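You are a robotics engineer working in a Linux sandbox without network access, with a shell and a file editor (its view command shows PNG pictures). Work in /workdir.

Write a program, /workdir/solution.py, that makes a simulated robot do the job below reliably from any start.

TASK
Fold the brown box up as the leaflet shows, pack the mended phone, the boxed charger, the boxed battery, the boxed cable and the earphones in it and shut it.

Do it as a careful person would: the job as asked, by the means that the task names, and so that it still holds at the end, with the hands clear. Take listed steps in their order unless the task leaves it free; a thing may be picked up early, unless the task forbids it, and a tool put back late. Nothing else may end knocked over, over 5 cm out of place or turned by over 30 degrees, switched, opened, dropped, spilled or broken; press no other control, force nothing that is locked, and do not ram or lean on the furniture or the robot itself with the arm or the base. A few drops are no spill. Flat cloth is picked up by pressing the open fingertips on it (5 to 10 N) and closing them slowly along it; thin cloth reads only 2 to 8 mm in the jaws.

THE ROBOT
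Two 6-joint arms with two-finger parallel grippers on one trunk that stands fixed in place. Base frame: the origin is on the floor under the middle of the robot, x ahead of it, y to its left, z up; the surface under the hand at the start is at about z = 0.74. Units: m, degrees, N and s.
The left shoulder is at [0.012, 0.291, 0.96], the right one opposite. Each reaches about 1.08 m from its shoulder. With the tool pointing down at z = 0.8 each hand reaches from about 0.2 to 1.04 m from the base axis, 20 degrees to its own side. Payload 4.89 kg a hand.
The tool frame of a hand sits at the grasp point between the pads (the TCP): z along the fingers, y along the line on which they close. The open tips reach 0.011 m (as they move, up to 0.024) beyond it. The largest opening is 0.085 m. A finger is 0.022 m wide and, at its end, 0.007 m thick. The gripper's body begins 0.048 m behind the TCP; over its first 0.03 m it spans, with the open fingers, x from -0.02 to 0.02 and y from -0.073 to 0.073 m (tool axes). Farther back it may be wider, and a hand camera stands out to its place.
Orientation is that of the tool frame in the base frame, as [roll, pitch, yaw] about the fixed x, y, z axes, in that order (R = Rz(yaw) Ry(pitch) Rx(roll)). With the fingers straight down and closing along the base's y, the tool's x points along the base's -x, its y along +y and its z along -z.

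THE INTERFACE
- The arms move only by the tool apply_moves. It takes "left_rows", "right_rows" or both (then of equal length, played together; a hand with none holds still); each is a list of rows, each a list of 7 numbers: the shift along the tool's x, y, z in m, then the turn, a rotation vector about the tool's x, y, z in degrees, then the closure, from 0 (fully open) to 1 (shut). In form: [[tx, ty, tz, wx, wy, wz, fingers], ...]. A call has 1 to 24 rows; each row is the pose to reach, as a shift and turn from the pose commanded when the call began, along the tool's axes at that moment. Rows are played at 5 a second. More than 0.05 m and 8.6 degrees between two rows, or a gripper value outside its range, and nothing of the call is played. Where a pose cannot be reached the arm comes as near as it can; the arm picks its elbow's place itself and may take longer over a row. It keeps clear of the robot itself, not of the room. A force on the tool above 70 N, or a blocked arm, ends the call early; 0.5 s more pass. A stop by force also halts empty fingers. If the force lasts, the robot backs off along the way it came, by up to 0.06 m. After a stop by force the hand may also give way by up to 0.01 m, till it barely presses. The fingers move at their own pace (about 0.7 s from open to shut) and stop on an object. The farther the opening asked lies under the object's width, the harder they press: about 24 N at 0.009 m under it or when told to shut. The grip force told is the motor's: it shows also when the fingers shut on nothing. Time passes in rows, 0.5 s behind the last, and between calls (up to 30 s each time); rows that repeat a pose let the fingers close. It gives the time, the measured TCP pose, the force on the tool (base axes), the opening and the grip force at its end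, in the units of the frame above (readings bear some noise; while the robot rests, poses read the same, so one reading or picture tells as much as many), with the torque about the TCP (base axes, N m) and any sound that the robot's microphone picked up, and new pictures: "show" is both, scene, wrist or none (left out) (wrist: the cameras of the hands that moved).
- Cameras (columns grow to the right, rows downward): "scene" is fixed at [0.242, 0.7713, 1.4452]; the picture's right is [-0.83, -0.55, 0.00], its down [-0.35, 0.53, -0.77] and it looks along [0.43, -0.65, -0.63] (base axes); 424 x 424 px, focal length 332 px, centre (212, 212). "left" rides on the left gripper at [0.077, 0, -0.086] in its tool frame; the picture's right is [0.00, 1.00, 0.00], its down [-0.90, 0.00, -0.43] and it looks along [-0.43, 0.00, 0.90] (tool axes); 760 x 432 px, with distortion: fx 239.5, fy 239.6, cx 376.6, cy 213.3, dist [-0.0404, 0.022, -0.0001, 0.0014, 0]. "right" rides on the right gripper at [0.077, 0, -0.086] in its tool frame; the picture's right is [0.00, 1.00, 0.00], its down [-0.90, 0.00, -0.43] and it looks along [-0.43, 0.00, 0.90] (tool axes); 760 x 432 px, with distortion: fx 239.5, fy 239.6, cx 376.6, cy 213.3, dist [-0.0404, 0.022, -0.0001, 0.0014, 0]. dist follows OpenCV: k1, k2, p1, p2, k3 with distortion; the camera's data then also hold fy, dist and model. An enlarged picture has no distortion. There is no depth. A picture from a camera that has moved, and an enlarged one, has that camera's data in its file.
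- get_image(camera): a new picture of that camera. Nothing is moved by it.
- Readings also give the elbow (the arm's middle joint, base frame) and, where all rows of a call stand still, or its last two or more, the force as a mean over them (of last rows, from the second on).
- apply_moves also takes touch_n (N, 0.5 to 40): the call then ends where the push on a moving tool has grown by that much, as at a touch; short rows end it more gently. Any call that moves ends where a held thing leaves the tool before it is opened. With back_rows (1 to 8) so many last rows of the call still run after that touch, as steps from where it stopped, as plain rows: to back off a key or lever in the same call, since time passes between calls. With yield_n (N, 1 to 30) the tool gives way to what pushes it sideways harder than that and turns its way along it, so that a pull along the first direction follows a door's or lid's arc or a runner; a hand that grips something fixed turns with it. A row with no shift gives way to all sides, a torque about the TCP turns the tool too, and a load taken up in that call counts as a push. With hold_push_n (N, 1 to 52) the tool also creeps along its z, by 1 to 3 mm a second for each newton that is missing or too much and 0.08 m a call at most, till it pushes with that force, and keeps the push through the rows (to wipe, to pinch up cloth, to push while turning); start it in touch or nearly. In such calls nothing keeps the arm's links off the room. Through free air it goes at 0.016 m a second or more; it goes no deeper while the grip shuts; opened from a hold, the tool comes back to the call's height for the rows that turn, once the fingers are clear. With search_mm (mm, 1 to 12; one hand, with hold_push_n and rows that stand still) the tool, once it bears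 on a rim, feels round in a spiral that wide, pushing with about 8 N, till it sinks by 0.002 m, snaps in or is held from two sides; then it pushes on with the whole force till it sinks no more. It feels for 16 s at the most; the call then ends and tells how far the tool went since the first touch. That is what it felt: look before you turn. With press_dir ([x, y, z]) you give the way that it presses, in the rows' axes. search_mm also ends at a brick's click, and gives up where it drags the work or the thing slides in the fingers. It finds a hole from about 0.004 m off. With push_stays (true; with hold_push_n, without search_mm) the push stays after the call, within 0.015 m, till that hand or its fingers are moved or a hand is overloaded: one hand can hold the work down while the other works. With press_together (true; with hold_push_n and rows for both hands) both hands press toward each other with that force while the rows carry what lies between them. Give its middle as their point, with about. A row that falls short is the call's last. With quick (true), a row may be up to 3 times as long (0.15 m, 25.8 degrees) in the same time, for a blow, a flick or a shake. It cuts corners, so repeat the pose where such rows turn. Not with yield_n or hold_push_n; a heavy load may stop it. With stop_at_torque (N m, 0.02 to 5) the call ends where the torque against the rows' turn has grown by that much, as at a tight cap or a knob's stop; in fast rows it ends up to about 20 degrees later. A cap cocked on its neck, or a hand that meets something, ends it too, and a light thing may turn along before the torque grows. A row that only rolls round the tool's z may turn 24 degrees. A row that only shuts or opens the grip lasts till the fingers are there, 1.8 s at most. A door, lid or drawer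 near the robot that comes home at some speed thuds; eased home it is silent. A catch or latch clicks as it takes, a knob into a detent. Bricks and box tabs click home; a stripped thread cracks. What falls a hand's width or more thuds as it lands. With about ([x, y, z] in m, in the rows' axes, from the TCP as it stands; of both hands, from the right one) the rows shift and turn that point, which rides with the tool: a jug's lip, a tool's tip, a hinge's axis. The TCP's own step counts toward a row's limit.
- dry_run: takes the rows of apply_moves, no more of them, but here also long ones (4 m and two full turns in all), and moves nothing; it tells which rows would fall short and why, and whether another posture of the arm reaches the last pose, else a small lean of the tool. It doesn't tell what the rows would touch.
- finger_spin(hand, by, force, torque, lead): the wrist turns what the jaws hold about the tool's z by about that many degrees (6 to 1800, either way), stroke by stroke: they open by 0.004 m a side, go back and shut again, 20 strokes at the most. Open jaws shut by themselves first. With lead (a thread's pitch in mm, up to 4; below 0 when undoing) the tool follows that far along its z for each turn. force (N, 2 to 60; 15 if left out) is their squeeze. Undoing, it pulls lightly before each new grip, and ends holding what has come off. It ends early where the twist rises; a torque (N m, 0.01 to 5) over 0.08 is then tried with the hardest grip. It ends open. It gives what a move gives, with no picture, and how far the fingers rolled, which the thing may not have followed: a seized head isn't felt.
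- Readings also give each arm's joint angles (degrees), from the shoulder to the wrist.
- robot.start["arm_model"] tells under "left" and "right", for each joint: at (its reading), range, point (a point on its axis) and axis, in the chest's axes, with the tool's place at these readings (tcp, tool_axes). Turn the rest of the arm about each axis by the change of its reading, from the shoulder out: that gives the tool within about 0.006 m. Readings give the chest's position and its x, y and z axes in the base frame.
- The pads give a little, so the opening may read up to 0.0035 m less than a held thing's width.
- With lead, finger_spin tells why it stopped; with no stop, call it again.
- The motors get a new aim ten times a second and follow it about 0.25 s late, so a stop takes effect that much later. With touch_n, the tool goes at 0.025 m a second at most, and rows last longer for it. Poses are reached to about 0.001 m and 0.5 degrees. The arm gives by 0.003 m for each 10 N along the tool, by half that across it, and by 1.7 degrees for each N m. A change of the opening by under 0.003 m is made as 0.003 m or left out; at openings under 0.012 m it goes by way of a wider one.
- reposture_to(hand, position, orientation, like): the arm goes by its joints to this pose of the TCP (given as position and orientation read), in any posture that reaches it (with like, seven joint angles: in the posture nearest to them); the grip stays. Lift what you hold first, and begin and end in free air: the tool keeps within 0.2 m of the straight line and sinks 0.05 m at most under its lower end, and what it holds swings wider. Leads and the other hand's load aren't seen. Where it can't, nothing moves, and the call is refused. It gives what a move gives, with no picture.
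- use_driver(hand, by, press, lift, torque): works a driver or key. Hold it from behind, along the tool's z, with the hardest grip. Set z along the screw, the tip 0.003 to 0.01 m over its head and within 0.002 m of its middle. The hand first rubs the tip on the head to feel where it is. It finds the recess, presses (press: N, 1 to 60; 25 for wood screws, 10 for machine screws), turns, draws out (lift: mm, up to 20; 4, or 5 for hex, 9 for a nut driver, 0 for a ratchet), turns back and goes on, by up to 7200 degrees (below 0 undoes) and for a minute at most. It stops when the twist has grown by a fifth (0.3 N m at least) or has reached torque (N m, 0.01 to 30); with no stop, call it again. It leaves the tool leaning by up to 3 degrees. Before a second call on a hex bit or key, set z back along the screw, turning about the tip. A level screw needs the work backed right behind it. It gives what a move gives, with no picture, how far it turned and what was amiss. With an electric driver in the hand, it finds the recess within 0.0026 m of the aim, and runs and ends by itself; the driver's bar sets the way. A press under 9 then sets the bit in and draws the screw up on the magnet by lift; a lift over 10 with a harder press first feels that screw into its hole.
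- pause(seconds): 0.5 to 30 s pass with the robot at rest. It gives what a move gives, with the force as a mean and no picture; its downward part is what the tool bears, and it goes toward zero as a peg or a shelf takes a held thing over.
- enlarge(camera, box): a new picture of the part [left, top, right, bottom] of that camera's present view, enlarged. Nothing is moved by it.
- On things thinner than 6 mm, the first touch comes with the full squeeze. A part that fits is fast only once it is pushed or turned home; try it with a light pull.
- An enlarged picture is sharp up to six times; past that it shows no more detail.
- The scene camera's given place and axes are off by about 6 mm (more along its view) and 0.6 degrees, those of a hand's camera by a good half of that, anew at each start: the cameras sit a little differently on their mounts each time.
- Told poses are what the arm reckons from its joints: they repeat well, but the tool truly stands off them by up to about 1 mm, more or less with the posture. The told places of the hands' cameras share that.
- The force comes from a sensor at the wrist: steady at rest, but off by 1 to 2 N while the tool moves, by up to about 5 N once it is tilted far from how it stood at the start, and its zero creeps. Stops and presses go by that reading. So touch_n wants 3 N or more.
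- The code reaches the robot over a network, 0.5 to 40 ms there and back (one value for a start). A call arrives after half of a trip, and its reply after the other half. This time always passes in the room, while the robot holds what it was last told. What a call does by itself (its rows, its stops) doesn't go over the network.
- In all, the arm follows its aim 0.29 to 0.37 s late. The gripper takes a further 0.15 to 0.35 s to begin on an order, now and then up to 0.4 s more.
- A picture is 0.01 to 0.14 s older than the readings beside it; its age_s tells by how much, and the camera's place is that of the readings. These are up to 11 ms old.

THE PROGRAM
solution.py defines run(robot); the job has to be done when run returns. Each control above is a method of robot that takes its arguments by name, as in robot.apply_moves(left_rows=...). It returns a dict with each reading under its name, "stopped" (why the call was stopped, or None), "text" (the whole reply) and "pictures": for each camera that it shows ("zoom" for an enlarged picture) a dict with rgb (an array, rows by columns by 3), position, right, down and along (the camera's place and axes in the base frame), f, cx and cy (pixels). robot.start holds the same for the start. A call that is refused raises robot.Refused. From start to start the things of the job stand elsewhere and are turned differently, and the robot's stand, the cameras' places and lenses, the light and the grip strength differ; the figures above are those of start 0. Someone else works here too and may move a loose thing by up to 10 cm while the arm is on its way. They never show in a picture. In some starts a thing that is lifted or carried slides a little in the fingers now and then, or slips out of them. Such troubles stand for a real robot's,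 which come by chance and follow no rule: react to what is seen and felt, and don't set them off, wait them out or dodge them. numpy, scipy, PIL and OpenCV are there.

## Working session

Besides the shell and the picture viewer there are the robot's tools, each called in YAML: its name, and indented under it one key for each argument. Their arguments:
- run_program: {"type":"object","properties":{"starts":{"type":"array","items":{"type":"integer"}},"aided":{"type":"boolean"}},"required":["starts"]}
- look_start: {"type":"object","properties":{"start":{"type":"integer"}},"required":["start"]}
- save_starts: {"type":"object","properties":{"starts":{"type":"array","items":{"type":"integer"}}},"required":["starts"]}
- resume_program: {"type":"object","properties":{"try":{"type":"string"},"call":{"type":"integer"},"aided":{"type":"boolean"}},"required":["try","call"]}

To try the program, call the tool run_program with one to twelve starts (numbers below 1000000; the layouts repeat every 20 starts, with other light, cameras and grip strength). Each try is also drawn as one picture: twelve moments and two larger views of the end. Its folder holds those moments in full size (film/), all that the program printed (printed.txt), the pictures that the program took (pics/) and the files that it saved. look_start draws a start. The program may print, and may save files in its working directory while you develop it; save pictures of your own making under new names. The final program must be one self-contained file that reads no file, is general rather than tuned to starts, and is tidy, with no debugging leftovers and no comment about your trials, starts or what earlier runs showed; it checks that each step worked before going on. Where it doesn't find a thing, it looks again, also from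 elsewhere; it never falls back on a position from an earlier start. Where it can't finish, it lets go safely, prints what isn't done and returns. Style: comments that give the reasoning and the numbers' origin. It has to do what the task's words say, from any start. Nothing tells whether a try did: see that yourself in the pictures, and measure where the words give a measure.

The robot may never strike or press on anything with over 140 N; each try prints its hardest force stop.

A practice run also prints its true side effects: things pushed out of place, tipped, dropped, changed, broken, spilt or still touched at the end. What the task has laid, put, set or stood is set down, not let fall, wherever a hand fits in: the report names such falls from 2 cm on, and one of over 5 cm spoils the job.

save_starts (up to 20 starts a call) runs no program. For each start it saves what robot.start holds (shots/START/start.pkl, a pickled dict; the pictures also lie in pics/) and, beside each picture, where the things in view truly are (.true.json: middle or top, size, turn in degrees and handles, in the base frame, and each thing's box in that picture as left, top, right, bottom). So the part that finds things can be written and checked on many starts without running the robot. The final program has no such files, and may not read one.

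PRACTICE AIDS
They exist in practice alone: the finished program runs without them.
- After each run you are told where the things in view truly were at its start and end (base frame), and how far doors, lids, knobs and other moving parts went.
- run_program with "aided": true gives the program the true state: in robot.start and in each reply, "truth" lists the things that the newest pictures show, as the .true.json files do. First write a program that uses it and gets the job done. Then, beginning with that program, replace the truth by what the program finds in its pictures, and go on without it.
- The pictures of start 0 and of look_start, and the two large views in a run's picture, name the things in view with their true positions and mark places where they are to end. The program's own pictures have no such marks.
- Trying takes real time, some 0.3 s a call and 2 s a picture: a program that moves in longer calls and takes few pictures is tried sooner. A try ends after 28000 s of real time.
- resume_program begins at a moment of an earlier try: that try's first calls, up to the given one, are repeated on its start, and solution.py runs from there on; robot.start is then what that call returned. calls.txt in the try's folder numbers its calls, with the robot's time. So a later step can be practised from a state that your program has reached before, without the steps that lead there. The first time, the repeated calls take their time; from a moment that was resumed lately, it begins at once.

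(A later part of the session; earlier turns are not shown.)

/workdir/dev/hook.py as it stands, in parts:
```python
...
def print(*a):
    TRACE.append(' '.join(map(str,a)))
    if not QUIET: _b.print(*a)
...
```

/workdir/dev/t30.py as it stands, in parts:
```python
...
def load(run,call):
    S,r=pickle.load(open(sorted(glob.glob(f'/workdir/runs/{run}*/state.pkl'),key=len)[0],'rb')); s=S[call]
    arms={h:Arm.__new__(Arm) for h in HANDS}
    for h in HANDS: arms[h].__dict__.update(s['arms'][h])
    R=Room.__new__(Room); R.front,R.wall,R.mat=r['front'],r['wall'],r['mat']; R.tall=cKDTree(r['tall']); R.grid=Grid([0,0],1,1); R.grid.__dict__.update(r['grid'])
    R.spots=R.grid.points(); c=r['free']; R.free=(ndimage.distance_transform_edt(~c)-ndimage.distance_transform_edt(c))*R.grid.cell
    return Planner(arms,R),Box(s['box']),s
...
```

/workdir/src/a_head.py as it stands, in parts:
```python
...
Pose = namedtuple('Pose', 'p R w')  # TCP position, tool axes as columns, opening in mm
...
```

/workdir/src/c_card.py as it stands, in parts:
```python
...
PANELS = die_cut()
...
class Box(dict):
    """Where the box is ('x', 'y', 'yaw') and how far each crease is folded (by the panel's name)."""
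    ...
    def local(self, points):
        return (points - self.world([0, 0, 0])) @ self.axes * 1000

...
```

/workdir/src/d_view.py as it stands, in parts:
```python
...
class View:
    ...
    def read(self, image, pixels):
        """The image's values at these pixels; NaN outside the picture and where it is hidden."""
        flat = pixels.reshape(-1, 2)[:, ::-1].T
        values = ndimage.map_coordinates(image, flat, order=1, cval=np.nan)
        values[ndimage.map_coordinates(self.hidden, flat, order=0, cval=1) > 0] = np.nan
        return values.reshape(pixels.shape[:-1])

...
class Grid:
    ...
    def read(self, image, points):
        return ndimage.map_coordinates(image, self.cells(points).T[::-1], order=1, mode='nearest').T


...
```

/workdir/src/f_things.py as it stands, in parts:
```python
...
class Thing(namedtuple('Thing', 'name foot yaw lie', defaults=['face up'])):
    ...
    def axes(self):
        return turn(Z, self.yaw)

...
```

```bash
cd /workdir && cat src/f_things.py && cat src/a_head.py && cat dev/ed.py dev/mk.sh dev/r3.py dev/x8.py dev/x7.py
```

```text
# ---------------------------------------------------------------------------------------------- seeing the things

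# Colours are measured against the bare bench: log(red / green), log(blue / green), and the least and the most of
# log(brightness), which runs from shade to full light.
BENCH, ON_MAT, FINGER = (0, 0, -0.7, 0.4), (-0.02, 0.05, -1.6, -0.85), (0, 0.05, -4, -0.5)
BROWN, SHADED = (0.14, -0.2, -0.9, -0.1), (0.21, -0.3, -1.7, -0.7)
WHITE, DARK = (-0.02, 0.06, -0.1, 0.4), (0, 0.05, -1.7, -0.8)

# Size in mm, and the prints on top, each as its x and y spans (shares of the size) and its colour, painted in turn.
Kind = namedtuple('Kind', 'size flank prints')


def carton(size, colour, stripe):
    """A coloured carton with its name across the top and the brand in a stripe; lettering blurs to a mixed colour."""
    red, blue, dim, bright = colour
    mixed = (0.55 * red, 0.55 * blue, -0.85, -0.25) if stripe is DARK else (0.3 * red, 0.3 * blue, -0.3, 0.3)
    name = (0.85 * red, 0.85 * blue, dim - 0.4, bright + 0.1)
    return Kind(size, (red, blue, dim - 0.7, bright - 0.15), [
        ((-0.5, 0.5), (-0.5, 0.5), colour), ((-0.42, 0.42), (-0.2, 0.05), name),
        ((-0.5, 0.5), (0.2, 0.5), stripe), ((-0.34, 0.34), (0.26, 0.43), mixed)])


KINDS = {   # in the task's order
    'mended phone': Kind((104, 43, 16), (-0.55, 0.63, -1.6, -0.5), [
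        ((-0.5, 0.5), (-0.5, 0.5), (-0.55, 0.63, -1.0, -0.3)), ((0.05, 0.43), (-0.39, 0.39), (0, 0.05, -2, 0.5))]),
    'boxed charger': carton((56, 42, 24), (-0.06, -0.26, -0.25, 0.2), DARK),
    'boxed battery': carton((56, 40, 16), (0.38, -0.68, -0.55, -0.1), DARK),
    'boxed cable': carton((52, 38, 19), WHITE, DARK),
    'earphones': carton((44, 40, 19), (0.33, 0.55, -0.55, 0.0), WHITE),
}


# After a fall a thing may lie on any face. For each way to lie: which of its measures are then length, width and
# height, and how many of its prints show on top.
LIES = {'face up': ([0, 1, 2], 4), 'face down': ([0, 1, 2], 1), 'on its side': ([0, 2, 1], 2), 'on end': ([1, 2, 0], 1)}


class Thing(namedtuple('Thing', 'name foot yaw lie', defaults=['face up'])):
    """One of the things to pack: the middle of its underside, the heading of its length and how it lies."""

    @property
    def size(self):
        return np.array(KINDS[self.name].size)[LIES[self.lie][0]]

    @property
    def axes(self):
        return turn(Z, self.yaw)

    def world(self, points):
        return self.foot + np.asarray(points) @ self.axes.T / 1000

    def corners(self):
        return self.world(self.size * list(itertools.product((-0.5, 0.5), (-0.5, 0.5), (0, 1))))

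    def distance(self, points):
        beyond = abs((points - self.foot) @ self.axes - Z * self.size / 2000) - self.size / 2000
        return np.linalg.norm(np.maximum(beyond, 0), axis=-1)

    def sole(self):
        """Points all over the underside."""
        return self.world(self.size * list(itertools.product(np.linspace(-0.5, 0.5, 7), np.linspace(-0.5, 0.5, 4), [0])))

    def gripped(self, hold, spare, tilt=0):
        """The hand round it, with spare mm between the pads and it.

        hold: the axis that the jaws close along and which way round, the tool's lean about that axis, and how
        high (mm) the pads' lowest corner stays over the ground. tilt leans the tool along that axis instead.
        """
        across, flip, slope, clear = hold
        jaws, w = flip * self.axes[:, across], self.size[across]
        R, corner = lean(jaws, tilt) @ lean(np.cross(Z, jaws), slope) @ upright(jaws), 11 * np.sin(np.radians(slope))
        tip = Z * (clear + abs(corner) + abs(tilt) * 0.2) - np.cross(Z, jaws) * corner
        return Pose(self.foot + (tip - R[:, 2] * tip_length(w)) / 1000, R, w + spare)

    def put(self, box, slot):
        u, v, spin = slot
        return self._replace(foot=box.world([u, v, CARD]), yaw=box['yaw'] + spin)

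    def packed(self, box):
        """Whether it lies in the tray, clear of where the lid, its flap and its wings come down."""
        u, v, z = box.local(self.corners()).T
        return u.min() > -63 and u.max() < 77 and abs(v).max() < 102 and z.max() < 44


# By how much a thing fits its pixels better than what would lie behind it: summed over them, and for each of them.
Finding = namedtuple('Finding', 'score gain thing')
# A thing in full view gains 3 to 5 of the possible 6, and chance patterns up to 2. The white carton on the pale
# bench may gain no more than those, so a faint finding has to do once nothing better is seen anywhere.
CLEARLY, FAINTLY = 2.4, 1.2


class Finder:
    """Finds the things in one picture, each by sliding its coloured outline over the picture as seen from above."""

    def __init__(self, view, box, room, things):
        self.view, self.box, self.room, self.things = view, box, room, things
        logs = np.log(cv2.GaussianBlur(view.rgb.astype(np.float32), (0, 0), 0.7) + 6)
        card, mat = silhouette(box, view.project, view.light.shape), np.zeros(view.light.shape, np.uint8)
        fill(mat, view.project(room.mat + Z * (MAT_TOP - TABLE)))
        spots = room.spots[::2, ::2].reshape(-1, 3)
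        spots = spots[(room.depth(spots) > 0.01) & (spots @ room.wall[0] > room.wall[1] + 0.01)]
        pixels = view.project(spots)
        bare = np.flatnonzero(view.read((card | mat).astype(float), pixels) == 0)
        bare = bare[np.argsort(np.linalg.norm(spots[bare] - view.place[0], axis=1))[:2500]]
        samples = np.array([view.read(logs[..., k], pixels[bare]) for k in range(3)]).T
        if len(samples) < 30:
            raise Failed('the picture shows no bench to judge colours by')
        bench = np.median(samples[samples.sum(1) >= np.median(samples.sum(1))], 0)
        red, green, blue = (logs - bench).transpose(2, 0, 1)
        self.reading, self.known = (red - green, blue - green, (red + green + blue) / 3), {}
        # The white carton is no brighter than the bench in full light, but it is than the bench round about it.
        nodes = np.dstack(np.meshgrid(*(np.arange(10, size, 20) for size in card.shape[::-1])))
        around = np.percentile((samples - bench).mean(1)[cKDTree(pixels[bare]).query(nodes, min(len(bare), 200))[1]], 70, axis=-1)
        glare = np.maximum(self.reading[2] - cv2.resize(around, card.shape[::-1]) - 0.06, 0) / 0.07
        self.ground = np.min([self.behind(ON_MAT, mat), self.behind(BROWN, card), self.behind(SHADED, card),
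                              self.behind(BENCH, 1 - (card | mat)) + glare ** 2], 0)
        self.fingers = (view.hidden > 0) & (self.unlike(FINGER) < 4)

    def unlike(self, colour, spread=1.0):
        """Per pixel its squared distance from a colour, in units of that colour's spread, up to 6."""
        red, blue, light = self.reading
        hue = np.hypot(red - colour[0], blue - colour[1]) / (0.08 + 0.16 * np.hypot(*colour[:2])) / spread
        return np.minimum(hue ** 2 + ((light - np.clip(light, *colour[2:])) / 0.15) ** 2, 6).astype(np.float32)

    def behind(self, colour, where):
        """The same for what is known to lie in a part of the picture, give or take a few pixels."""
        return np.where(cv2.dilate(where, np.ones((9, 9), np.uint8)), self.unlike(colour, 0.75), 6)

    def explained(self, thing):
        """The same for a thing whose place is known."""
        where = np.zeros(self.view.light.shape, np.uint8)
        fill(where, cv2.convexHull(self.view.project(thing.corners()).astype(np.float32))[:, 0])
        return np.where(cv2.dilate(where, np.ones((5, 5), np.uint8)), np.min(self.maps(thing.name), 0), 6)

    def maps(self, name):
        if name not in self.known:
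            self.known[name] = [self.unlike(KINDS[name].flank, 1.4)] + [self.unlike(colour) for *_, colour in KINDS[name].prints]
        return self.known[name]

    def grounded(self, thing, point):
        """The thing at this place, on what lies there: another thing, the tray, the mat or the bench."""
        foot = np.array([*point[:2], TABLE])
        if (abs(self.box.local(foot)[:2]) < (82, 112)).all():
            foot[2] += CARD / 1000
        elif cv2.pointPolygonTest(self.room.mat[:, :2].astype(np.float32), tuple(map(float, foot[:2])), False) > 0:
            foot[2] = MAT_TOP
        for other in self.things.values():
            if other.name != thing.name and other.distance(foot + 0.005 * Z) == 0:
                foot[2] += other.size[2] / 1000
        return thing._replace(foot=foot)

    def match(self, thing, maps, reach, cell, yaws):
        """The best place within reach (m). The thing's colour has to fill its outline and to end there."""
        prints, eye, top = KINDS[thing.name].prints[:LIES[thing.lie][1]], self.view.place[0], thing.world(Z * thing.size)[2]
        half = (thing.size[0] / 2 + thing.size[2] + 16) / 1000
        grid, stencil = Grid(thing.foot, reach + half, cell), Grid(thing.foot, half, cell)
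        spots = grid.points(top)
        pixels = self.view.project(spots).astype(np.float32)
        on_bench = (self.room.depth(spots) > -0.02) & (spots @ self.room.wall[0] > self.room.wall[1])
        gains = [cv2.remap(gain, pixels, None, cv2.INTER_LINEAR) for gain in maps[:len(prints) + 1]]
        gains = [-1.5 * np.maximum(gains[1], 0)] + [gain * on_bench for gain in gains]
        found = []
        for yaw in yaws:
            turned = thing._replace(yaw=yaw)
            corners = turned.corners()
            cells = stencil.cells(eye + (corners - eye) * (top - eye[2]) / (corners[:, 2:] - eye[2]))
            painted = np.zeros((stencil.size, stencil.size), np.uint8)
            fill(painted, cv2.convexHull(cells.astype(np.float32))[:, 0], 2)
            outside = cell * cv2.distanceTransform(2 - painted, cv2.DIST_L2, 3)
            painted[(outside > 0.004) & (outside < 0.011)] = 1
            for k, ((x0, x1), (y0, y1), _) in enumerate(prints):
                fill(painted, stencil.cells(turned.world(thing.size * [[x0, y0, 0], [x1, y0, 0], [x1, y1, 0], [x0, y1, 0]])), k + 3)
            score = sum(cv2.matchTemplate(gain, (painted == k + 1).astype(np.float32), cv2.TM_CCORR)
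                        for k, gain in enumerate(gains))
            _, best, _, place = cv2.minMaxLoc(score)
            found.append(Finding(best * (cell / (eye[2] - top)) ** 2, best / (painted > 1).sum(),
                                 self.grounded(turned, grid.corner + cell * (np.array(place) + stencil.size // 2))))
        return max(found, key=lambda finding: finding.score)

    def find(self, name, near, reach, lie):
        """The likeliest place of a thing that lies this way, within reach (m) of a point."""
        ground = np.min([self.ground] + [self.explained(thing) for thing in self.things.values() if thing.name != name], 0)
        maps = [np.minimum(ground - unlike, 6 * ~self.fingers).astype(np.float32) for unlike in self.maps(name)]
        thing = self.grounded(Thing(name, near, 0, lie), near)
        thing = self.match(thing, maps, reach, 0.002, range(0, 360, 10)).thing
        thing = self.match(thing, maps, 0.016, 0.001, thing.yaw + np.r_[-8:9:4, 172:189:4]).thing
        return self.match(thing, maps, 0.003, 0.0005, thing.yaw + np.arange(-3, 3.1, 1))

"""Fold the brown box as its leaflet shows, pack the five things in it and shut it.

Lengths in the robot's base frame are in metres. Lengths on the box are in millimetres, in the box's
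own frame: u from the front wall to the back wall, v to the left, z up, origin under the middle of the
base. Angles are in degrees; a crease reads 0 when flat and 90 when folded square.
"""
import itertools
from collections import defaultdict, namedtuple

import cv2
import numpy as np
from scipy import ndimage
from scipy.spatial import cKDTree
from scipy.spatial.transform import Rotation

X, Y, Z = np.eye(3)
HANDS = ('left', 'right')
OTHER = {'left': 'right', 'right': 'left'}
TABLE = 0.74                        # height of the bench top, from the robot's description
OPEN = 85.0                         # widest opening of the jaws, mm
CAMERA = np.array([0.077, 0, -0.086])   # a hand camera's place, and its right, down and along, in the tool's frame
CAMERA_AXES = np.array([[0, 1, 0], [-0.903, 0, -0.43], [-0.43, 0, 0.903]]).T

Pose = namedtuple('Pose', 'p R w')  # TCP position, tool axes as columns, opening in mm


class Failed(Exception):
    """A step that could not be done."""


class NoRoom(Failed):
    """A step that no hand has room for."""


def unit(v):
    return v / np.linalg.norm(v, axis=-1, keepdims=True)


def turn(axis, degrees):
    return cv2.Rodrigues(unit(np.asarray(axis, float)) * np.radians(degrees))[0]


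def heading(degrees):
    return np.array([np.cos(np.radians(degrees)), np.sin(np.radians(degrees)), 0.0])


def lean(toward, degrees):
    """The rotation that leans the top of an upright tool toward a level direction."""
    return turn(np.cross(Z, toward), degrees)


def upright(jaws):
    """The tool's axes with the fingers straight down, closing along a level direction."""
    return np.array([np.cross(Z, jaws), jaws, -Z]).T


def wrap(degrees):
    return (degrees + 180) % 360 - 180


def angle_between(a, b):
    return np.degrees(np.arccos(np.clip((np.trace(a.T @ b) - 1) / 2, -1, 1)))


def tip_length(w):
    """How far the fingertips reach past the TCP, in mm: the fingers swing on an arc as they close."""
    return 9.6 + 13.8 * np.sqrt(max(0.0, 1 - (w / OPEN) ** 2))


def raised(pose, metres):
    return pose._replace(p=pose.p + Z * metres)


def sub(f,a,b):
    s=open(f).read()
    if s.count(a)!=1: print('!! SUB',f,repr(a[:70]),s.count(a)); return
    open(f,'w').write(s.replace(a,b))
def between(f,a,b,new):
    s=open(f).read(); i=s.find(a); j=len(s) if b is None else s.find(b,i)
    if i<0 or j<0: print('!! BETWEEN',f,repr(a[:70]),i,j); return
    open(f,'w').write(s[:i]+new+s[j:])
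A,B,C,D,E,F,G,H,I,J,K=['/workdir/src/'+n+'.py' for n in 'a_head b_arm c_card d_view e_room f_things g_rig h_steps i_plan j_x k_job'.split()]
#!/bin/sh
cd /workdir; cat src/[a-y]_*.py dev/hook.py "$@" > solution.py; python3 -m py_compile solution.py
def main(job):
    todo = [('finding the box', job.survey), ('folding it', job.fold), ('packing it', job.pack), ('shutting it', job.shut)]
    todo=todo[FROM:]; setbacks = 0
    while todo and setbacks < 3:
        try:
            print(todo[0][0],mark(job)); todo[0][1]()
            todo, setbacks = todo[1:], 0
        except Failed as trouble:
            print(f'{todo[0][0]}: {trouble}')
            setbacks += 1
        job.withdraw()
    print('Not done: ' + ', '.join(name for name, _ in todo) if todo else 'The box is folded, packed and shut.')
FROM=0
def run(robot):
    global FROM
    if 'BLOB' in globals():
        job=restore(robot,BLOB,CALL); FROM=globals().get('STAGE') or (1 if job.stages else 2)
    else: job=Job(robot)
    try: main(job)
    finally: save()
def run(robot):
    job=restore(robot,BLOB,CALL); job.things={}
    try: job.pack(); print('packed')
    except Failed as e: print(e)
    finally: save()
def tumble(job,name,across,dest,lie,yaw=None):
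    """turn a thing by 90 degrees about the jaws and set it at dest"""
    rig=job.rig; th=job.things[name]; best=None
    for hand,flip,s,dy in itertools.product(HANDS,(1,-1),(45,-45),range(0,360,30)):
        hold=(across,flip,s,max(4,min(th.size[2]/2,25)-8)); a=th.gripped(hold,16); j=a.R[:,1]
        Q=turn(Z,dy)@lean(np.cross(Z,j),-2*s)
        c=th.world(Z*th.size/2); cs=(th.corners()-c)@Q.T
        c2=np.array([*dest[:2],dest[2]-cs[:,2].min()])
        b=Pose(c2+Q@(a.p-c),Q@a.R,a.w)
        balls,m=job.planner.check(hand,[a,raised(a,.07),b,raised(b,.07)],clutter=False)
        near=[(o.distance(balls[:,Arm.HAND])-Arm.RADII[Arm.HAND]).min() for o in job.things.values() if o.name!=name]
        m=min(m.min(),job.planner.card_gap(balls,job.box).min(),*near)
        if best is None or m-min(dy,360-dy)/1e5>best[0]: best=(m-min(dy,360-dy)/1e5,hand,a,b,Q)
    m,hand,a,b,Q=best; print(name,'margin',round(m*1000),hand)
    job.park(OTHER[hand]); job.travel(hand,raised(a,.07)); rig.move(hand,raised(a,.02),step=.015); rig.touch(hand,a,4,0.004)
    rig.grip(hand,th.size[across]-7); w=rig.at[hand].w
    rig.move(hand,raised(a,.11)._replace(w=w),step=.012); job.travel(hand,raised(b,.11)._replace(w=w))
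    rig.move(hand,raised(b,.02)._replace(w=w),step=.015); rig.touch(hand,raised(b,-.006)._replace(w=w),3,0.003); rig.grip(hand,a.w)
    rig.move(hand,raised(rig.at[hand],.1),step=.012,rest=1)
    ax=Q@th.axes; flat=[k for k in range(3) if abs(ax[2,k])<.5]; k=max(flat,key=lambda k:th.size[k])
    job.things[name]=Thing(name,np.array(dest),np.degrees(np.arctan2(ax[1,k],ax[0,k])),lie)
def looks(job):
    mat, tray = job.planner.room.mat.mean(0), job.box.world([0, 0, 0])
    for p,h in ((mat,.27),((mat+tray)/2,.32),(mat+0.1*heading(135),.3)):
        job.overlook(p,.13,h); LOG[-1]['known']={k:tuple(v) for k,v in job.things.items()}
    for n in KINDS: print('   ',n,job.things[n].lie,job.things[n].foot.round(3),round(job.things[n].yaw),{k:T[n].get(k) for k in ('centre','yaw','tilt')})
    print(mark(job))
def run(robot):
    job=restore(robot,BLOB,CALL)
    try:
        job.search('mended phone'); N=list(KINDS); F={n:job.things[n].foot for n in N}
        B=np.array([0.645,-0.21,TABLE])
        for rnd in ([(3,0,B,'on its side'),(4,0,None,'on its side'),(2,1,None,'on end'),(1,0,None,'on its side')],
                    [(3,0,B,'face down'),(4,0,None,'face down'),(2,0,None,'face down'),(1,0,None,'face down')],
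                    [(3,1,B,'on end'),(4,1,None,'on end'),(2,0,None,'on its side'),(1,1,None,'on end')]):
            for k,across,dest,lie in rnd:
                try: tumble(job,N[k],across,F[N[k]] if dest is None else dest,lie)
                except Failed as e: print(e); job.rise('left'); job.rise('right')
            looks(job)
    finally: save()
```

```bash
cd /workdir && grep -n "^class \|^def " src/h_steps.py && awk '/^class BackWall/,/^class Shut/' src/h_steps.py && cat src/g_rig.py
```

```text
11:class Step:
39:class Fold(Step):
152:class Ears(Step):
203:class FrontWall(Fold):
220:class Roll(Step):
322:def on_lid(back_wall, lid, along, inward):
328:class BackWall(Step):
376:class Shut(Step):
445:def leaflet():
class BackWall(Step):
    """Stand the back wall up, by a wing. It sinks back half way, which leaves the tray open for packing.

    The lid's crease is broken in with the same hold. While fresh it is so stiff that the box, which no hand is
    free to pin during the shutting, would slide away rather than let the lid bend.
    """
    name, eye, focus = 'back wall', (0, 0, 320), (60, 0, 30)
    variants = [(side, flip) for side in (-1, 1) for flip in (1, -1)]
    creases, result = ['back wall', 'lid'], {'back wall': 44.0, 'lid': 13.0}
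    stood, creased, freed = (90, 3), (55, 38), (48, 16)   # the two creases' angles on the way
    passing = [{'back wall': wall, 'lid': lid} for wall, lid in (stood, creased)]

    def pinch(self, box, variant, angles, w=0, back=0):
        """The jaws on the wing; the tool pitches with the lid but lags it, to keep the hand high over the tray."""
        side, flip = variant
        slope = np.clip(90 - box[named(side, 'wing')], -10, 28)
        R = turn(Y, -sum(angles)) @ lean(side * Y, slope) @ turn(Y, 5 + 20 * sum(angles) / 90) @ upright(flip * Y)
        a = np.radians(slope)
        point = on_lid(*angles, 70, 34 * np.cos(a)) + side * Y * (107 + 34 * np.sin(a)) - R[:, 2] * back
        return Pose(box.world(point), box.axes @ R, w)

    def keys(self, box, variant):
        first = box['back wall'], box['lid']
        return [self.pinch(box, variant, *key) for key in (
            (first, 32, 70), (first, 32), ((45, 3),), (self.stood,), (self.creased,), (self.freed, 32, 70))]

    def do(self, job, hand, variant):
        rig, box = job.rig, job.box
        first = box['back wall'], box['lid']
        rig.move(hand, self.pinch(box, variant, first, 32, 40))
        if rig.touch(hand, self.pinch(box, variant, first, 32), 5, 0.005):
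            raise Failed('the fingers met the wing on their way round it')
        rig.grip(hand, 0)
        if rig.width(hand) < 0.8:
            raise Failed('the fingers missed the wing')
        # The lid leads by 3 degrees, so that at first it is the back wall's crease that gives and not the lid's.
        for a, b, count, seconds in (((first[0], max(first[1], 3)), self.stood, 16, 12),
                                     (self.stood, self.creased, 10, 2), (self.creased, self.freed, 6, 0.5)):
            rig.move(hand, *[self.pinch(box, variant, angles) for angles in np.linspace(a, b, count)[1:]])
            rig.wait(seconds)
        rig.grip(hand, 32)
        rig.move(hand, self.pinch(box, variant, self.freed, 32, 70))
        job.box = box.but(self.result)

    def done(self, box):
        return box['back wall'] > 32 and box['lid'] > 5


class Shut(Step):
# ---------------------------------------------------------------------------------------------- moving

class Rig:
    """The robot's two hands, driven by poses in the base frame."""

    def __init__(self, robot):
        self.robot, self.readings = robot, dict(robot.start)
        self.arms = {hand: Arm(robot.start, hand) for hand in HANDS}
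        self.mounts = {camera: np.zeros(6) for camera in HANDS + ('scene',)}
        self.at = {hand: self.measured(hand) for hand in HANDS}   # the poses last commanded
        self.adrift = set()    # hands whose command has crept in a push, by an amount that is not told
        self.clicks = 0        # heard so far

    def note(self, reply):
        self.readings.update(reply)
        self.clicks += str(reply.get('heard') or '').count('click')
        return reply

    def measured(self, hand):
        R = Rotation.from_euler('xyz', self.readings[hand + '_orientation'], degrees=True).as_matrix()
        return Pose(np.array(self.readings[hand + '_position']), R, min(self.width(hand), OPEN))

    def width(self, hand):
        return 1000 * self.readings[hand + '_grip_width']

    def force(self, hand):
        return np.array(self.readings[hand + '_ft_force'])

    def balls(self, hand):
        return self.arms[hand].hull([self.at[hand]])[0][0]

    def view(self, camera, picture=None):
        if picture is None:
            picture = self.note(self.robot.get_image(camera=camera))['pictures'][camera]
        view = View(picture, camera, self.mounts)
        for hand in HANDS:
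            shown = Arm.LINKS if hand == camera else slice(None)
            view.hide(self.balls(hand)[shown], Arm.RADII[shown])
        return view

    def wait(self, seconds):
        self.note(self.robot.pause(seconds=seconds))

    def play(self, paths, step=0.04, rest=0, **options):
        """Take each hand through its poses, by at most step (m) a row, then stand for rest rows.

        Returns why the robot stopped early, or None.
        """
        rows = {hand: [self.at[hand]] for hand in paths}
        for goals in zip(*paths.values()):
            legs = [(rows[hand][-1], goal) for hand, goal in zip(paths, goals)]
            count = int(np.ceil(max(max(np.linalg.norm(b.p - a.p) / step, angle_between(a.R, b.R) / 8, 1)
                                    for a, b in legs) - 1e-6))
            for hand, (a, b) in zip(paths, legs):
                spin = Rotation.from_matrix(a.R.T @ b.R).as_rotvec()
                rows[hand] += [Pose(a.p + (b.p - a.p) * k, a.R @ cv2.Rodrigues(spin * k)[0], b.w)
                               for k in np.arange(1, count + 1) / count]
        rows = {hand: poses[1:] + poses[-1:] * rest for hand, poses in rows.items()}
        for first in range(0, len(next(iter(rows.values()))), 24):
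            batch = {hand: poses[first:first + 24] for hand, poses in rows.items()}
            try:
                stopped = self.note(self.robot.apply_moves(
                    **{hand + '_rows': [self.row(hand, pose) for pose in poses] for hand, poses in batch.items()},
                    **options))['stopped']
            except self.robot.Refused as refusal:
                raise Failed(f'a move was refused: {refusal}')
            if not stopped and 'hold_push_n' not in options and any(self.short(hand, batch[hand][-1]) for hand in batch):
                self.wait(0.5)   # after fast rows the arm may only be late
            for hand, poses in batch.items():
                goal, now, force = poses[-1], self.measured(hand), self.force(hand)
                if 'hold_push_n' in options:
                    # The command lies deeper than the tool by the arm's give: 0.3 mm/N along it, 0.2 across.
                    goal = goal._replace(p=now.p - now.R @ ([2e-4, 2e-4, 3e-4] * (force @ now.R)))
                    self.adrift.add(hand)
                elif stopped or (hand in self.adrift and rest and np.linalg.norm(force) < 4):
                    goal = now._replace(w=goal.w)
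                    self.adrift.discard(hand)
                elif self.short(hand, goal):
                    goal, stopped = now._replace(w=goal.w), 'the arm fell short of its pose'
                self.at[hand] = goal
            if stopped:
                return stopped
        return None

    def short(self, hand, pose):
        """Whether the hand stands farther from a pose than the force on it accounts for."""
        off = np.linalg.norm(self.measured(hand).p - pose.p)
        return hand not in self.adrift and off > 0.006 + 0.0004 * np.linalg.norm(self.force(hand))

    def row(self, hand, pose):
        p, R, _ = self.at[hand]
        spin = np.degrees(Rotation.from_matrix(R.T @ pose.R).as_rotvec())
        return [float(value) for value in (*((pose.p - p) @ R), *spin, np.clip(1 - pose.w / OPEN, 0, 1))]

    def move(self, hand, *poses, **options):
        """A move that nothing is expected to stop."""
        stopped = self.play({hand: poses}, **options)
        if stopped:
            raise Failed(f'the {hand} hand was stopped: {stopped}')

    def touch(self, hand, pose, newtons=3, step=0.002):
        """Go slowly toward a pose; tells whether something was touched on the way."""
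        return self.play({hand: [pose]}, step, touch_n=newtons) is not None

    def push(self, hand, way, newtons, rows=6):
        """Creep along a direction of the base frame until the tool pushes that hard, and keep pushing."""
        self.play({hand: [self.at[hand]]}, rest=rows, hold_push_n=newtons, push_stays=True,
                  press_dir=[float(value) for value in way @ self.at[hand].R])

    def squeeze(self, hand, *poses, **options):
        """A move with card between the jaws. Card that gives way reads as lost, so such a stop is gone past."""
        for _ in range(5):
            stopped = self.play({hand: poses}, **options)
            if not stopped:
                return
            if 'held thing' not in stopped:
                raise Failed(f'the {hand} hand was stopped: {stopped}')
            poses = poses[np.argmin([np.linalg.norm(pose.p - self.at[hand].p) for pose in poses]):]

    def grip(self, hand, w):
        self.squeeze(hand, self.at[hand]._replace(w=w), rest=3)


def aimed(eye, target, side):
    """The open hand with its camera at eye, on the given level side of the tool, looking at the target.

    The target shows 12 degrees above the middle of the picture, clear of the fingers.
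    """
    sight = unit(target - eye)
    y = unit(np.cross(sight, side))
    z = turn(y, 13) @ sight
    R = np.array([np.cross(y, z), y, z]).T
    return Pose(eye - R @ CAMERA, R, OPEN)
```

```bash
cd /workdir && ls -d runs/* | tail -30 && cat dev/hook.py && for s in 24 33 35 36; do echo == $s; grep -n -B8 -A6 "fingers met the wing" runs/088_start$s/trace.txt | cut -c1-330 | head -40; done
```

```text
runs/077_start18
runs/077_start2
runs/077_start3
runs/077_start5
runs/077_start7
runs/077_start9
runs/078_start5
runs/079_start18
runs/080_start11
runs/081_start5
runs/082_start18
runs/083_start11
runs/084_start5
runs/085_start18
runs/086_start0
runs/087_start0
runs/088_start20
runs/088_start24
runs/088_start25
runs/088_start26
runs/088_start27
runs/088_start28
runs/088_start30
runs/088_start32
runs/088_start33
runs/088_start35
runs/088_start36
runs/088_start39
runs/089_start25
runs/090_start25
# ---- dev hook
import pickle, time as _t
LOG=[]; T={}
import builtins as _b
TRACE=[]; QUIET=True
def print(*a):
    TRACE.append(' '.join(map(str,a)))
    if not QUIET: _b.print(*a)
def true_box():
    b=T['brown box']; C=np.array(b['centre'][:2]); A=[];B=[]
    for n,t in T.items():
        k={'left side':(0,111.5),'right side':(0,-111.5),'front wall':(-81.5,0),'back wall':(81.5,0)}.get(n[10:])
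        if k and 'pivot' in t and t['stamp']==b['stamp']: A.append(k); B.append(t['pivot'][:2])
    A=np.array(A+[(0,0)])/1000; B=np.array(B+[C]); a=A-A.mean(0); c=B-B.mean(0)
    th=np.degrees(np.arctan2((a[:,0]*c[:,1]-a[:,1]*c[:,0]).sum(),(a*c).sum())) if len(A)>2 else b['yaw']+90
    C=B.mean(0)-turn(Z,th)[:2,:2]@A.mean(0); box=Box.flat(C[0],C[1],th)
    for n,t in T.items():
        k=n[10:].replace('lid wing','wing').replace('lid flap','flap')
        if 'now' in t and k in PANELS: box[k]=t['now']
    return box
_note,_view=Rig.note,Rig.view
CALLS=[0]; STATES={}
def note(self,reply):
    CALLS[0]+=reply is not self.robot.start
    if reply.get('pictures'):
        for t in reply.get('truth') or []: T[t['name']]=dict(t,stamp=len(LOG))
    if reply.get('stopped') and 'as was asked' not in reply['stopped']: print('   stop',reply['t'],reply['stopped'][:70])
    for l in reply.get('text','').splitlines():
        if 'short' in l and 'stopped' not in l: print('   TEXT',l[:200])
    if reply.get('heard'): print('   heard',reply['t'],reply['heard'])
    return _note(self,reply)
def view(self,camera,picture=None):
    if picture is None: picture=self.note(self.robot.get_image(camera=camera))['pictures'][camera]
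    elif not T: note(self,self.robot.start)
    p=dict(picture); p['rgb']=cv2.imencode('.png',np.ascontiguousarray(p['rgb']))[1].tobytes()
    import traceback
    LOG.append(dict(camera=camera,picture=p,at={h:tuple(a) for h,a in self.at.items()},truth=dict(T),t=self.readings['t'],mounts={k:v.copy() for k,v in self.mounts.items()},
        box=dict(JOB[0].box),by=[f.name for f in traceback.extract_stack()[-6:-1]]))
    return _view(self,camera,picture)
Rig.note,Rig.view=note,view
JOB=[]; _init=Job.__init__
def init(self,robot): _init(self,robot); JOB.append(self)
Job.__init__=init
def short(n): return ''.join(w[0] for w in n.split())
def report(job,tag,keys=()):
    s=f"{job.rig.readings['t']:.0f} {tag}"
    if 'brown box' in T:
        tb=true_box(); b=job.box
        s+=f" err={np.round(tb.local(b.world([0,0,0]))[:2],1).tolist()},{wrap(b['yaw']-tb['yaw']):.1f} "+' '.join(f"{short(k)}={b[k]:.0f}/{tb[k]:.0f}" for k in PANELS if k in keys or abs(b[k]-tb[k])>6)
    else: s+=' '+' '.join(f"{short(k)}={job.box[k]:.0f}" for k in keys)
    print(s)
def mark(job):
    r=job.rig
    STATES[CALLS[0]]=dict(box=dict(job.box),mounts={k:v.copy() for k,v in r.mounts.items()},at={h:tuple(a) for h,a in r.at.items()},adrift=set(r.adrift),pinned=job.pinned,seen_by=job.seen_by,T=dict(T),
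        left=[[s.name for s in st] for st in job.stages],arms={h:dict(a.__dict__) for h,a in r.arms.items()},things={k:tuple(v) for k,v in job.things.items()})
    return f'#{CALLS[0]}'
def save():
    open('trace.txt','w').write('\n'.join(TRACE)+'\n')
    if QUIET and TRACE: _b.print(TRACE[-1])
    pickle.dump(CALLLOG,open('calls.pkl','wb')); pickle.dump(LOG,open('log.pkl','wb')); R=JOB[0].planner.room
    if isinstance(R,Room): pickle.dump((STATES,dict(front=R.front,wall=R.wall,mat=R.mat,free=R.free<0,tall=R.tall.data.astype('f4'),grid=R.grid.__dict__)),open('state.pkl','wb'))
def restore(robot,blob,call):
    import zlib,base64
    s,r=pickle.loads(zlib.decompress(base64.b85decode(blob))); CALLS[0]=call
    robot.start.setdefault('arm_model',{h:{'point':[[0,0,0]]} for h in HANDS}); robot.start.setdefault('chest position',[0,0,0])
    job=Job(robot); rig=job.rig; T.update(s['T'])
    for h in HANDS: rig.arms[h].__dict__.update(s['arms'][h]); rig.at[h]=Pose(*s['at'][h])
    rig.mounts.update(s['mounts']); rig.adrift=s['adrift']; job.box=Box(s['box']); job.pinned=s['pinned']; job.seen_by=s['seen_by']
    job.stages=[x for x in ([q for q in st if any(q.name in l for l in s.get('left',[]))] for st in job.stages) if x]
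    if s['things']: job.things={k:Thing(*v) for k,v in s['things'].items()}
    R=job.planner.room=Room.__new__(Room); R.front,R.wall,R.mat=r['front'],r['wall'],r['mat']; R.tall=cKDTree(r['tall']); R.grid=Grid([0,0],1,1); R.grid.__dict__.update(r['grid'])
    R.spots=R.grid.points(); c=r['free']; R.free=(ndimage.distance_transform_edt(~c)-ndimage.distance_transform_edt(c))*R.grid.cell
    return job
_inspect,_attempt,_reloc,_survey=Job.inspect,Job.attempt,Job.relocate,Job.survey
def inspect(self,hand,step,before=None):
    _inspect(self,hand,step,before)
    if before or VERBOSE: report(self,f"  {'after' if before else 'before'} {hand[0]}",step.creases if before else ())
def attempt(self,step,plan):
    o=OTHER[plan.hand]
    if self.pins(o) and self.pinned[1] is plan.pin: print(f'   pinF{self.rig.force(o)[2]:.0f} d{1000*np.linalg.norm(self.rig.measured(o).p-pinning(self.box,plan.pin).p):.0f}')
    print(f"{self.rig.readings['t']:.0f} {mark(self)} {step.name} by {plan.hand} score {plan.score*1000:.0f} v{[i for i,v in enumerate(step.variants) if v is plan.variant][0]} skew {step.askew(plan.variant,plan.pin[0]):.2f} pin {plan.pin[0]} {np.degrees(np.arccos(-plan.pin[1][2,2])):.0f}"); _attempt(self,step,plan)
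def relocate(self,steps,later):
    b=self.box; t=_t.process_time(); _reloc(self,steps,later); report(self,f"relocated {np.round(1000*(self.box.world([68,0,0])-b.world([68,0,0])))[:2]} {self.box['yaw']-b['yaw']:.0f} cpu {_t.process_time()-t:.0f}")
def survey(self):
    _survey(self); R=self.planner.room; report(self,f"survey front {R.front[0][:2].round(2)} {R.front[1]:.3f} wall {R.wall[1]:.3f} tall {R.tall.n}")
Job.inspect,Job.attempt,Job.relocate,Job.survey=inspect,attempt,relocate,survey
VERBOSE=0
_pick,_place,_spot=Job.pick,Job.place,Job.spot
def pick(self,name,plan):
    print(f"{self.rig.readings['t']:.0f} {mark(self)} {name} {plan.hand} {plan.hold} {plan.spare} t{plan.tilt} {plan.slot} score {plan.score*1000:.0f}"); _pick(self,name,plan)
    print(f"   w {self.rig.width(plan.hand):.1f} g {self.rig.readings[plan.hand+'_grip_force']:.0f}")
def spot(self,view,near,reach,names,*a):
    seen=_spot(self,view,near,reach,names,*a)
    if len(names)!=4: print('   spot',' '.join(f"{n.split()[-1][:3]}:"+('-' if n not in seen else f"{1000*np.linalg.norm(self.things[n].foot[:2]-T[n]['centre'][:2]):.0f}/{wrap(self.things[n].yaw-T[n]['yaw']):.0f}" if n in T else 'y') for n in names)); return seen
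Job.pick,Job.spot=pick,spot
_search,_topple=Job.search,Job.topple
def tell(job,name):
    t=job.things.get(name); q=T.get(name)
    return f"{name.split()[-1]} {t.lie} {t.foot.round(3)} {t.yaw:.0f}"+(f" true {q['centre']} {q['yaw']:.0f} tilt {q.get('tilt')} age {len(LOG)-1-q['stamp']}" if q else '')
def search(self,name):
    print(f"{self.rig.readings['t']:.0f} {mark(self)} search {name}"); _search(self,name); print('   found',tell(self,name))
def topple(self,name):
    print('   topple'); _topple(self,name)
Job.search,Job.topple=search,topple
def resume(robot,cams=('scene','left','right')):
    job=Job(robot)
    for c in cams: job.rig.view(c)
    for t in T.values(): t['stamp']=0
    job.box=true_box(); return job
def say(job,hand,tag,keys=(),pic=True):
    rig=job.rig
    if pic: rig.view(hand)
    tb=true_box(); m=rig.measured(hand); tip=job.box.local(m.p+m.R[:,2]*tip_length(m.w)/1000)
    print(tag,'tip',tip.round(1),'F',(rig.force(hand)@job.box.axes).round(1),f'w{rig.width(hand):.1f}',' '.join(f'{short(k)}={tb[k]:.1f}' for k in keys))
def padsay(job,h,out,K):
    rig=job.rig; box=job.box
    def s(tag):
        rig.view(h); tb=true_box(); m=rig.measured(h); sg=np.sign(m.R[:,1]@(box.axes@out))
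        tip=box.local(m.p+m.R@[0,sg*m.w/2000,tip_length(m.w)/1000])
        print(tag,'pad',tip.round(1),'F',(rig.force(h)@box.axes).round(1),f'w{rig.width(h):.1f} g{rig.readings[h+"_grip_force"]:.0f}',' '.join(f'{short(k)}={tb[k]:.1f}' for k in K),'box',box.local(tb.world([0,0,0]))[:2].round(1),f"{tb['yaw']-box['yaw']:.1f}")
    return s
_play=Rig.play; CALLLOG=[]
def play(self,paths,step=0.04,rest=0,**o):
    before=dict(self.at); r=_play(self,paths,step,rest,**o)
    CALLLOG.append((CALLS[0],self.readings['t'],{h:tuple(p[-1]) for h,p in paths.items()},o,r,{h:tuple(self.measured(h)) for h in HANDS},self.readings['text']))
    for h in paths:
        m=self.measured(h); j=self.readings[h+'_joint angles']
        if r and 'fell short' in r: print(f"   SHORT#{CALLS[0]} {h[0]} n{len(paths[h])} F{np.linalg.norm(self.force(h)):.0f} j{j}")
        if abs(abs(j[6])-abs(self.arms[h].roll(m.p,m.R)))>4: print(f"   POSTURE#{CALLS[0]} {h[0]} roll {self.arms[h].roll(m.p,m.R):.0f} j{j}")
    return r
Rig.play=play
== 24
41-   shift -1.4
42-   held 3.0
43-639   after r err=[-1.8, -1.3],-0.4 f=98/100
44-   pinF30 d3
45-639 #242 flap by right score 10 v5 skew 0.22 pin (160, 70) 38
46-   held 3.4
47-672   after r err=[-1.5, -1.3],-0.5 f=101/101
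48-672 #251 back wall by right score 30 v0 skew 0.00 pin (-35, 40) 25
49:back wall: the fingers met the wing on their way round it
50-710   after r err=[-0.2, -1.6],-0.3 bw=-1/0 l=1/-0
51-710 #268 back wall by right score 19 v0 skew 0.00 pin (-35, 40) 25
52:back wall: the fingers met the wing on their way round it
53-747   after r err=[-0.2, -2.1],-0.2 bw=1/0 l=-2/-0
54-747 #285 back wall by right score 10 v0 skew 0.00 pin (-35, 40) 25
55-814   after r err=[-0.5, -2.2],-0.5 bw=47/45 l=12/15
56-842 relocated [-20.  -1.] -0 cpu 0 err=[1.3, -0.2],0.3 
57-packing it #323
58-   spot pho:2/-1 cha:2/-1 bat:2/-2 cab:2/-1 ear:1/-1
== 33
35-   held 5.0
36-610   after r err=[-2.2, 1.3],-0.3 lbe=94/86 rw=57/60
37-610 #228 flap by left score 5 v5 skew 0.22 pin (160, 70) 38
38-   lifted 10.8
39-   shift -1.6
40-   held 3.6
41-687   after l err=[-2.3, 1.8],-0.3 f=102/101 lbe=94/86
42-687 #253 back wall by left score 28 v2 skew 0.00 pin (-35, -70) 25
43:back wall: the fingers met the wing on their way round it
44-729   after l err=[-2.0, -0.0],-0.0 bw=1/0 l=-2/0 lbe=94/86
45-729 #271 back wall by left score 18 v2 skew 0.00 pin (-35, -70) 25
46-792   after l err=[-1.7, -0.0],-0.2 bw=44/45 l=11/10 lbe=94/86
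47-818 relocated [-21.   1.] -0 cpu 0 err=[-1.8, 0.7],-0.0 lbe=94/86
48-packing it #308
49-   spot pho:1/-1 cha:1/0 bat:1/-1 cab:4/-2 ear:2/-1
== 35
42-   held 5.8
43-846   after l err=[-1.4, 0.4],0.3 lw=59/59 rbe=94/84
44-846 #331 flap by right score 11 v4 skew 0.22 pin (160, 70) 38
45-   lifted 11.4
46-   shift -2.5
47-   held 4.6
48-925   after r err=[-0.1, 0.9],-0.1 f=106/103 rbe=94/84
49-925 #356 back wall by right score 17 v0 skew 0.00 pin (-35, 40) 25
50:back wall: the fingers met the wing on their way round it
51-964   after r err=[0.7, 1.5],-0.2 bw=-2/0 l=2/0 rbe=94/84
52-964 #373 back wall by right score 7 v0 skew 0.00 pin (-35, 40) 25
53:back wall: the fingers met the wing on their way round it
54-1002   after r err=[0.9, 1.1],-0.2 bw=0/0 l=-1/0 rbe=94/84
55-1002 #390 back wall by right score -3 v0 skew 0.00 pin (-35, 40) 25
56-1070   after r err=[-0.3, 0.7],-0.1 bw=42/45 l=20/0 rbe=94/84
57-packing it #419
58-   spot pho:1/0 cha:2/-2 bat:1/-2 cab:2/-2 ear:1/-1
59-1086 #421 mended phone right (1, -1, 0, 4) 20 t0 (46, -38, 270) score 30
== 36
42-   shift -1.4
43-   held 4.4
44-694   after r err=[-1.6, 0.1],-0.2 f=98/101
45-   pinF30 d3
46-694 #260 flap by right score 12 v3 skew 0.22 pin (160, -70) 38
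47-   held 2.5
48-734   after r err=[-0.5, -0.5],-0.1 f=101/101
49-734 #271 back wall by right score 15 v0 skew 0.00 pin (-35, 40) 25
50:back wall: the fingers met the wing on their way round it
51-770   after r err=[-0.5, 0.8],0.1 bw=1/0 l=-3/0
52-770 #287 back wall by right score 5 v0 skew 0.00 pin (-35, 40) 25
53-841   after r err=[-0.6, 0.2],0.3 bw=44/45 l=15/0
54-867 relocated [-1.  1.] 10 cpu 0 err=[-1.7, 0.5],0.2 
55-packing it #324
56-   spot pho:1/0 cha:1/0 bat:1/-1 cab:2/1 ear:1/-1
```

```bash
cd /workdir && cat dev/t30.py | head -40; cat > dev/t50.py <<'E'
import sys,pickle,numpy as np
sys.path.insert(0,'dev')
src=''.join(open(f).read() for f in sorted(__import__('glob').glob('src/[a-y]_*.py'))); exec(src)
for run,c0 in [a.split(':') for a in sys.argv[1:]]:
    c0=int(c0); S,R=pickle.load(open(f'runs/{run}/state.pkl','rb')); C=pickle.load(open(f'runs/{run}/calls.pkl','rb'))
    keys=sorted(k for k in S if k>=c0)
    for k in keys[:3]:
        st=S[k]; box=Box(st['box']); T=st['T']
        print(run,k,{n:round(box[n]) for n in PANELS if 'wing' in n or n in('lid','back wall','flap')},{n[10:]:round(t['now']) for n,t in T.items() if 'now' in t and ('wing' in n or 'lid' in n)})
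        nxt=[q for q in keys if q>k][0]
        for call,t,goal,o,r,meas,text in C:
            if k<call<=nxt and 'touch_n' in o and o['touch_n']==5:
                for h,g in goal.items():
                    m=Pose(*meas[h]); g=Pose(*g)
                    if abs(g.w-32)<1: print('   ',call,h,'goal',box.local(g.p).round(1),'meas',box.local(m.p).round(1),'short',round(1000*(g.p-m.p)@g.R[:,2],1),r and r[:60],[l for l in text.splitlines() if h+'_ft' in l], 'z',(box.axes.T@g.R[:,2]).round(2))
E
python3 dev/t50.py 088_start24:251 088_start33:253 088_start35:356 088_start36:271
```

```text
exec(open('/workdir/dev/core.py').read())
def load(run,call):
    S,r=pickle.load(open(sorted(glob.glob(f'/workdir/runs/{run}*/state.pkl'),key=len)[0],'rb')); s=S[call]
    arms={h:Arm.__new__(Arm) for h in HANDS}
    for h in HANDS: arms[h].__dict__.update(s['arms'][h])
    R=Room.__new__(Room); R.front,R.wall,R.mat=r['front'],r['wall'],r['mat']; R.tall=cKDTree(r['tall']); R.grid=Grid([0,0],1,1); R.grid.__dict__.update(r['grid'])
    R.spots=R.grid.points(); c=r['free']; R.free=(ndimage.distance_transform_edt(~c)-ndimage.distance_transform_edt(c))*R.grid.cell
    return Planner(arms,R),Box(s['box']),s
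if __name__=='__main__':
    P,box,s=load('069_start10',259)
    st=BackWall(); plan=P.plan(st,box); print(plan)
    pin=P.arms[OTHER[plan.hand]].hull([pinning(box,plan.pin)])[0][0]
    def g(pose,tag):
        b=P.arms[plan.hand].hull([pose])[0][0]; d=np.linalg.norm(b[:,None]-pin[None],axis=-1)-Arm.RADII[:,None]-Arm.RADII[None]
        print(tag,round(d.min()*1000),np.unravel_index(d.argmin(),d.shape))
    for k in st.keys(box,plan.variant): g(k,'key')
    for a in np.linspace((2,3),(90,3),16): g(st.pinch(box,plan.variant,a),a)
088_start24 251 {'back wall': 0, 'lid': 0, 'flap': 101, 'left wing': 56, 'right wing': 56} {'left lid wing': 57, 'lid': 0, 'right lid wing': 58, 'lid flap': 101}
    263 right goal [ 198.3 -123.5   31.5] meas [ 199.1 -125.4   31.2] short 0.7 stopped in row 8 (right hand): the force on the tool changed ['right_ft_force: [-1.5, -0.5, 2.9]'] z [-0.09  0.47 -0.88]
088_start24 268 {'back wall': -1, 'lid': 1, 'flap': 101, 'left wing': 56, 'right wing': 56} {'left lid wing': 57, 'lid': 0, 'right lid wing': 58, 'lid flap': 101}
    280 right goal [ 197.  -123.7   29.9] meas [ 196.5 -125.4   31.3] short 2.0 stopped in row 8 (right hand): the force on the tool changed ['right_ft_force: [0.4, 0.0, 3.2]'] z [-0.09  0.47 -0.88]
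088_start24 285 {'back wall': 1, 'lid': -2, 'flap': 101, 'left wing': 56, 'right wing': 56} {'left lid wing': 57, 'lid': 0, 'right lid wing': 58, 'lid flap': 101}
    297 right goal [ 197.3 -123.    31.4] meas [ 198.4 -122.    31.7] short -0.1 None ['right_ft_force: [-1.5, -0.4, 1.2]'] z [-0.1   0.47 -0.88]
088_start33 253 {'back wall': 0, 'lid': 0, 'flap': 102, 'left wing': 57, 'right wing': 57} {'left lid wing': 59, 'lid': 0, 'lid flap': 101, 'right lid wing': 60}
    266 left goal [197.  121.6  31.5] meas [195.4 122.6  31.6] short 0.4 stopped in row 8 (left hand): the force on the tool changed  ['left_ft_force: [0.9, -1.3, 0.7]'] z [-0.09 -0.47 -0.88]
088_start33 271 {'back wall': 1, 'lid': -2, 'flap': 102, 'left wing': 57, 'right wing': 57} {'left lid wing': 59, 'lid': 0, 'lid flap': 101, 'right lid wing': 60}
    283 left goal [196.9 122.5  30.8] meas [196.  122.3  31.7] short 0.6 None ['left_ft_force: [-0.3, -0.9, 1.0]'] z [-0.1  -0.47 -0.88]
088_start33 308 {'back wall': 44, 'lid': 11, 'flap': 102, 'left wing': 57, 'right wing': 57} {'left lid wing': 59, 'lid': 10, 'lid flap': 102, 'right lid wing': 60}
088_start35 356 {'back wall': 0, 'lid': 0, 'flap': 106, 'left wing': 59, 'right wing': 55} {'left lid wing': 59, 'lid': 0, 'right lid wing': 58, 'lid flap': 103}
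    368 right goal [ 197.4 -121.6   31.5] meas [ 197.7 -122.4   32.2] short 1.0 stopped in row 8 (right hand): the force on the tool changed ['right_ft_force: [-0.1, -1.3, 1.0]'] z [-0.09  0.47 -0.88]
088_start35 373 {'back wall': -2, 'lid': 2, 'flap': 106, 'left wing': 59, 'right wing': 55} {'left lid wing': 59, 'lid': 0, 'right lid wing': 58, 'lid flap': 103}
    385 right goal [ 196.6 -123.2   30. ] meas [ 196.5 -125.1   31.8] short 2.5 stopped in row 8 (right hand): the force on the tool changed ['right_ft_force: [1.1, -0.8, 1.0]'] z [-0.09  0.47 -0.88]
088_start35 390 {'back wall': 0, 'lid': -1, 'flap': 106, 'left wing': 59, 'right wing': 55} {'left lid wing': 59, 'lid': 0, 'right lid wing': 58, 'lid flap': 103}
    402 right goal [ 196.5 -122.3   31.1] meas [ 197.1 -123.    32.1] short 1.3 None ['right_ft_force: [1.4, -1.7, 1.4]'] z [-0.09  0.47 -0.88]
088_start36 271 {'back wall': 0, 'lid': 0, 'flap': 101, 'left wing': 56, 'right wing': 58} {'lid': 0, 'left lid wing': 57, 'right lid wing': 60, 'lid flap': 101}
    282 right goal [ 196.4 -122.4   31.5] meas [ 195.8 -122.3   31.3] short -0.3 stopped in row 8 (right hand): the force on the tool changed ['right_ft_force: [-1.1, -1.4, 1.8]'] z [-0.09  0.47 -0.88]
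088_start36 287 {'back wall': 1, 'lid': -3, 'flap': 101, 'left wing': 56, 'right wing': 58} {'lid': 0, 'left lid wing': 57, 'right lid wing': 60, 'lid flap': 101}
    298 right goal [ 197.8 -123.2   31.1] meas [ 197.7 -123.5   31.5] short 0.5 None ['right_ft_force: [-2.0, -1.1, 1.0]'] z [-0.1   0.47 -0.88]
088_start36 324 {'back wall': 44, 'lid': 15, 'flap': 101, 'left wing': 56, 'right wing': 58} {'lid': 15, 'left lid wing': 57, 'right lid wing': 60, 'lid flap': 100}
```

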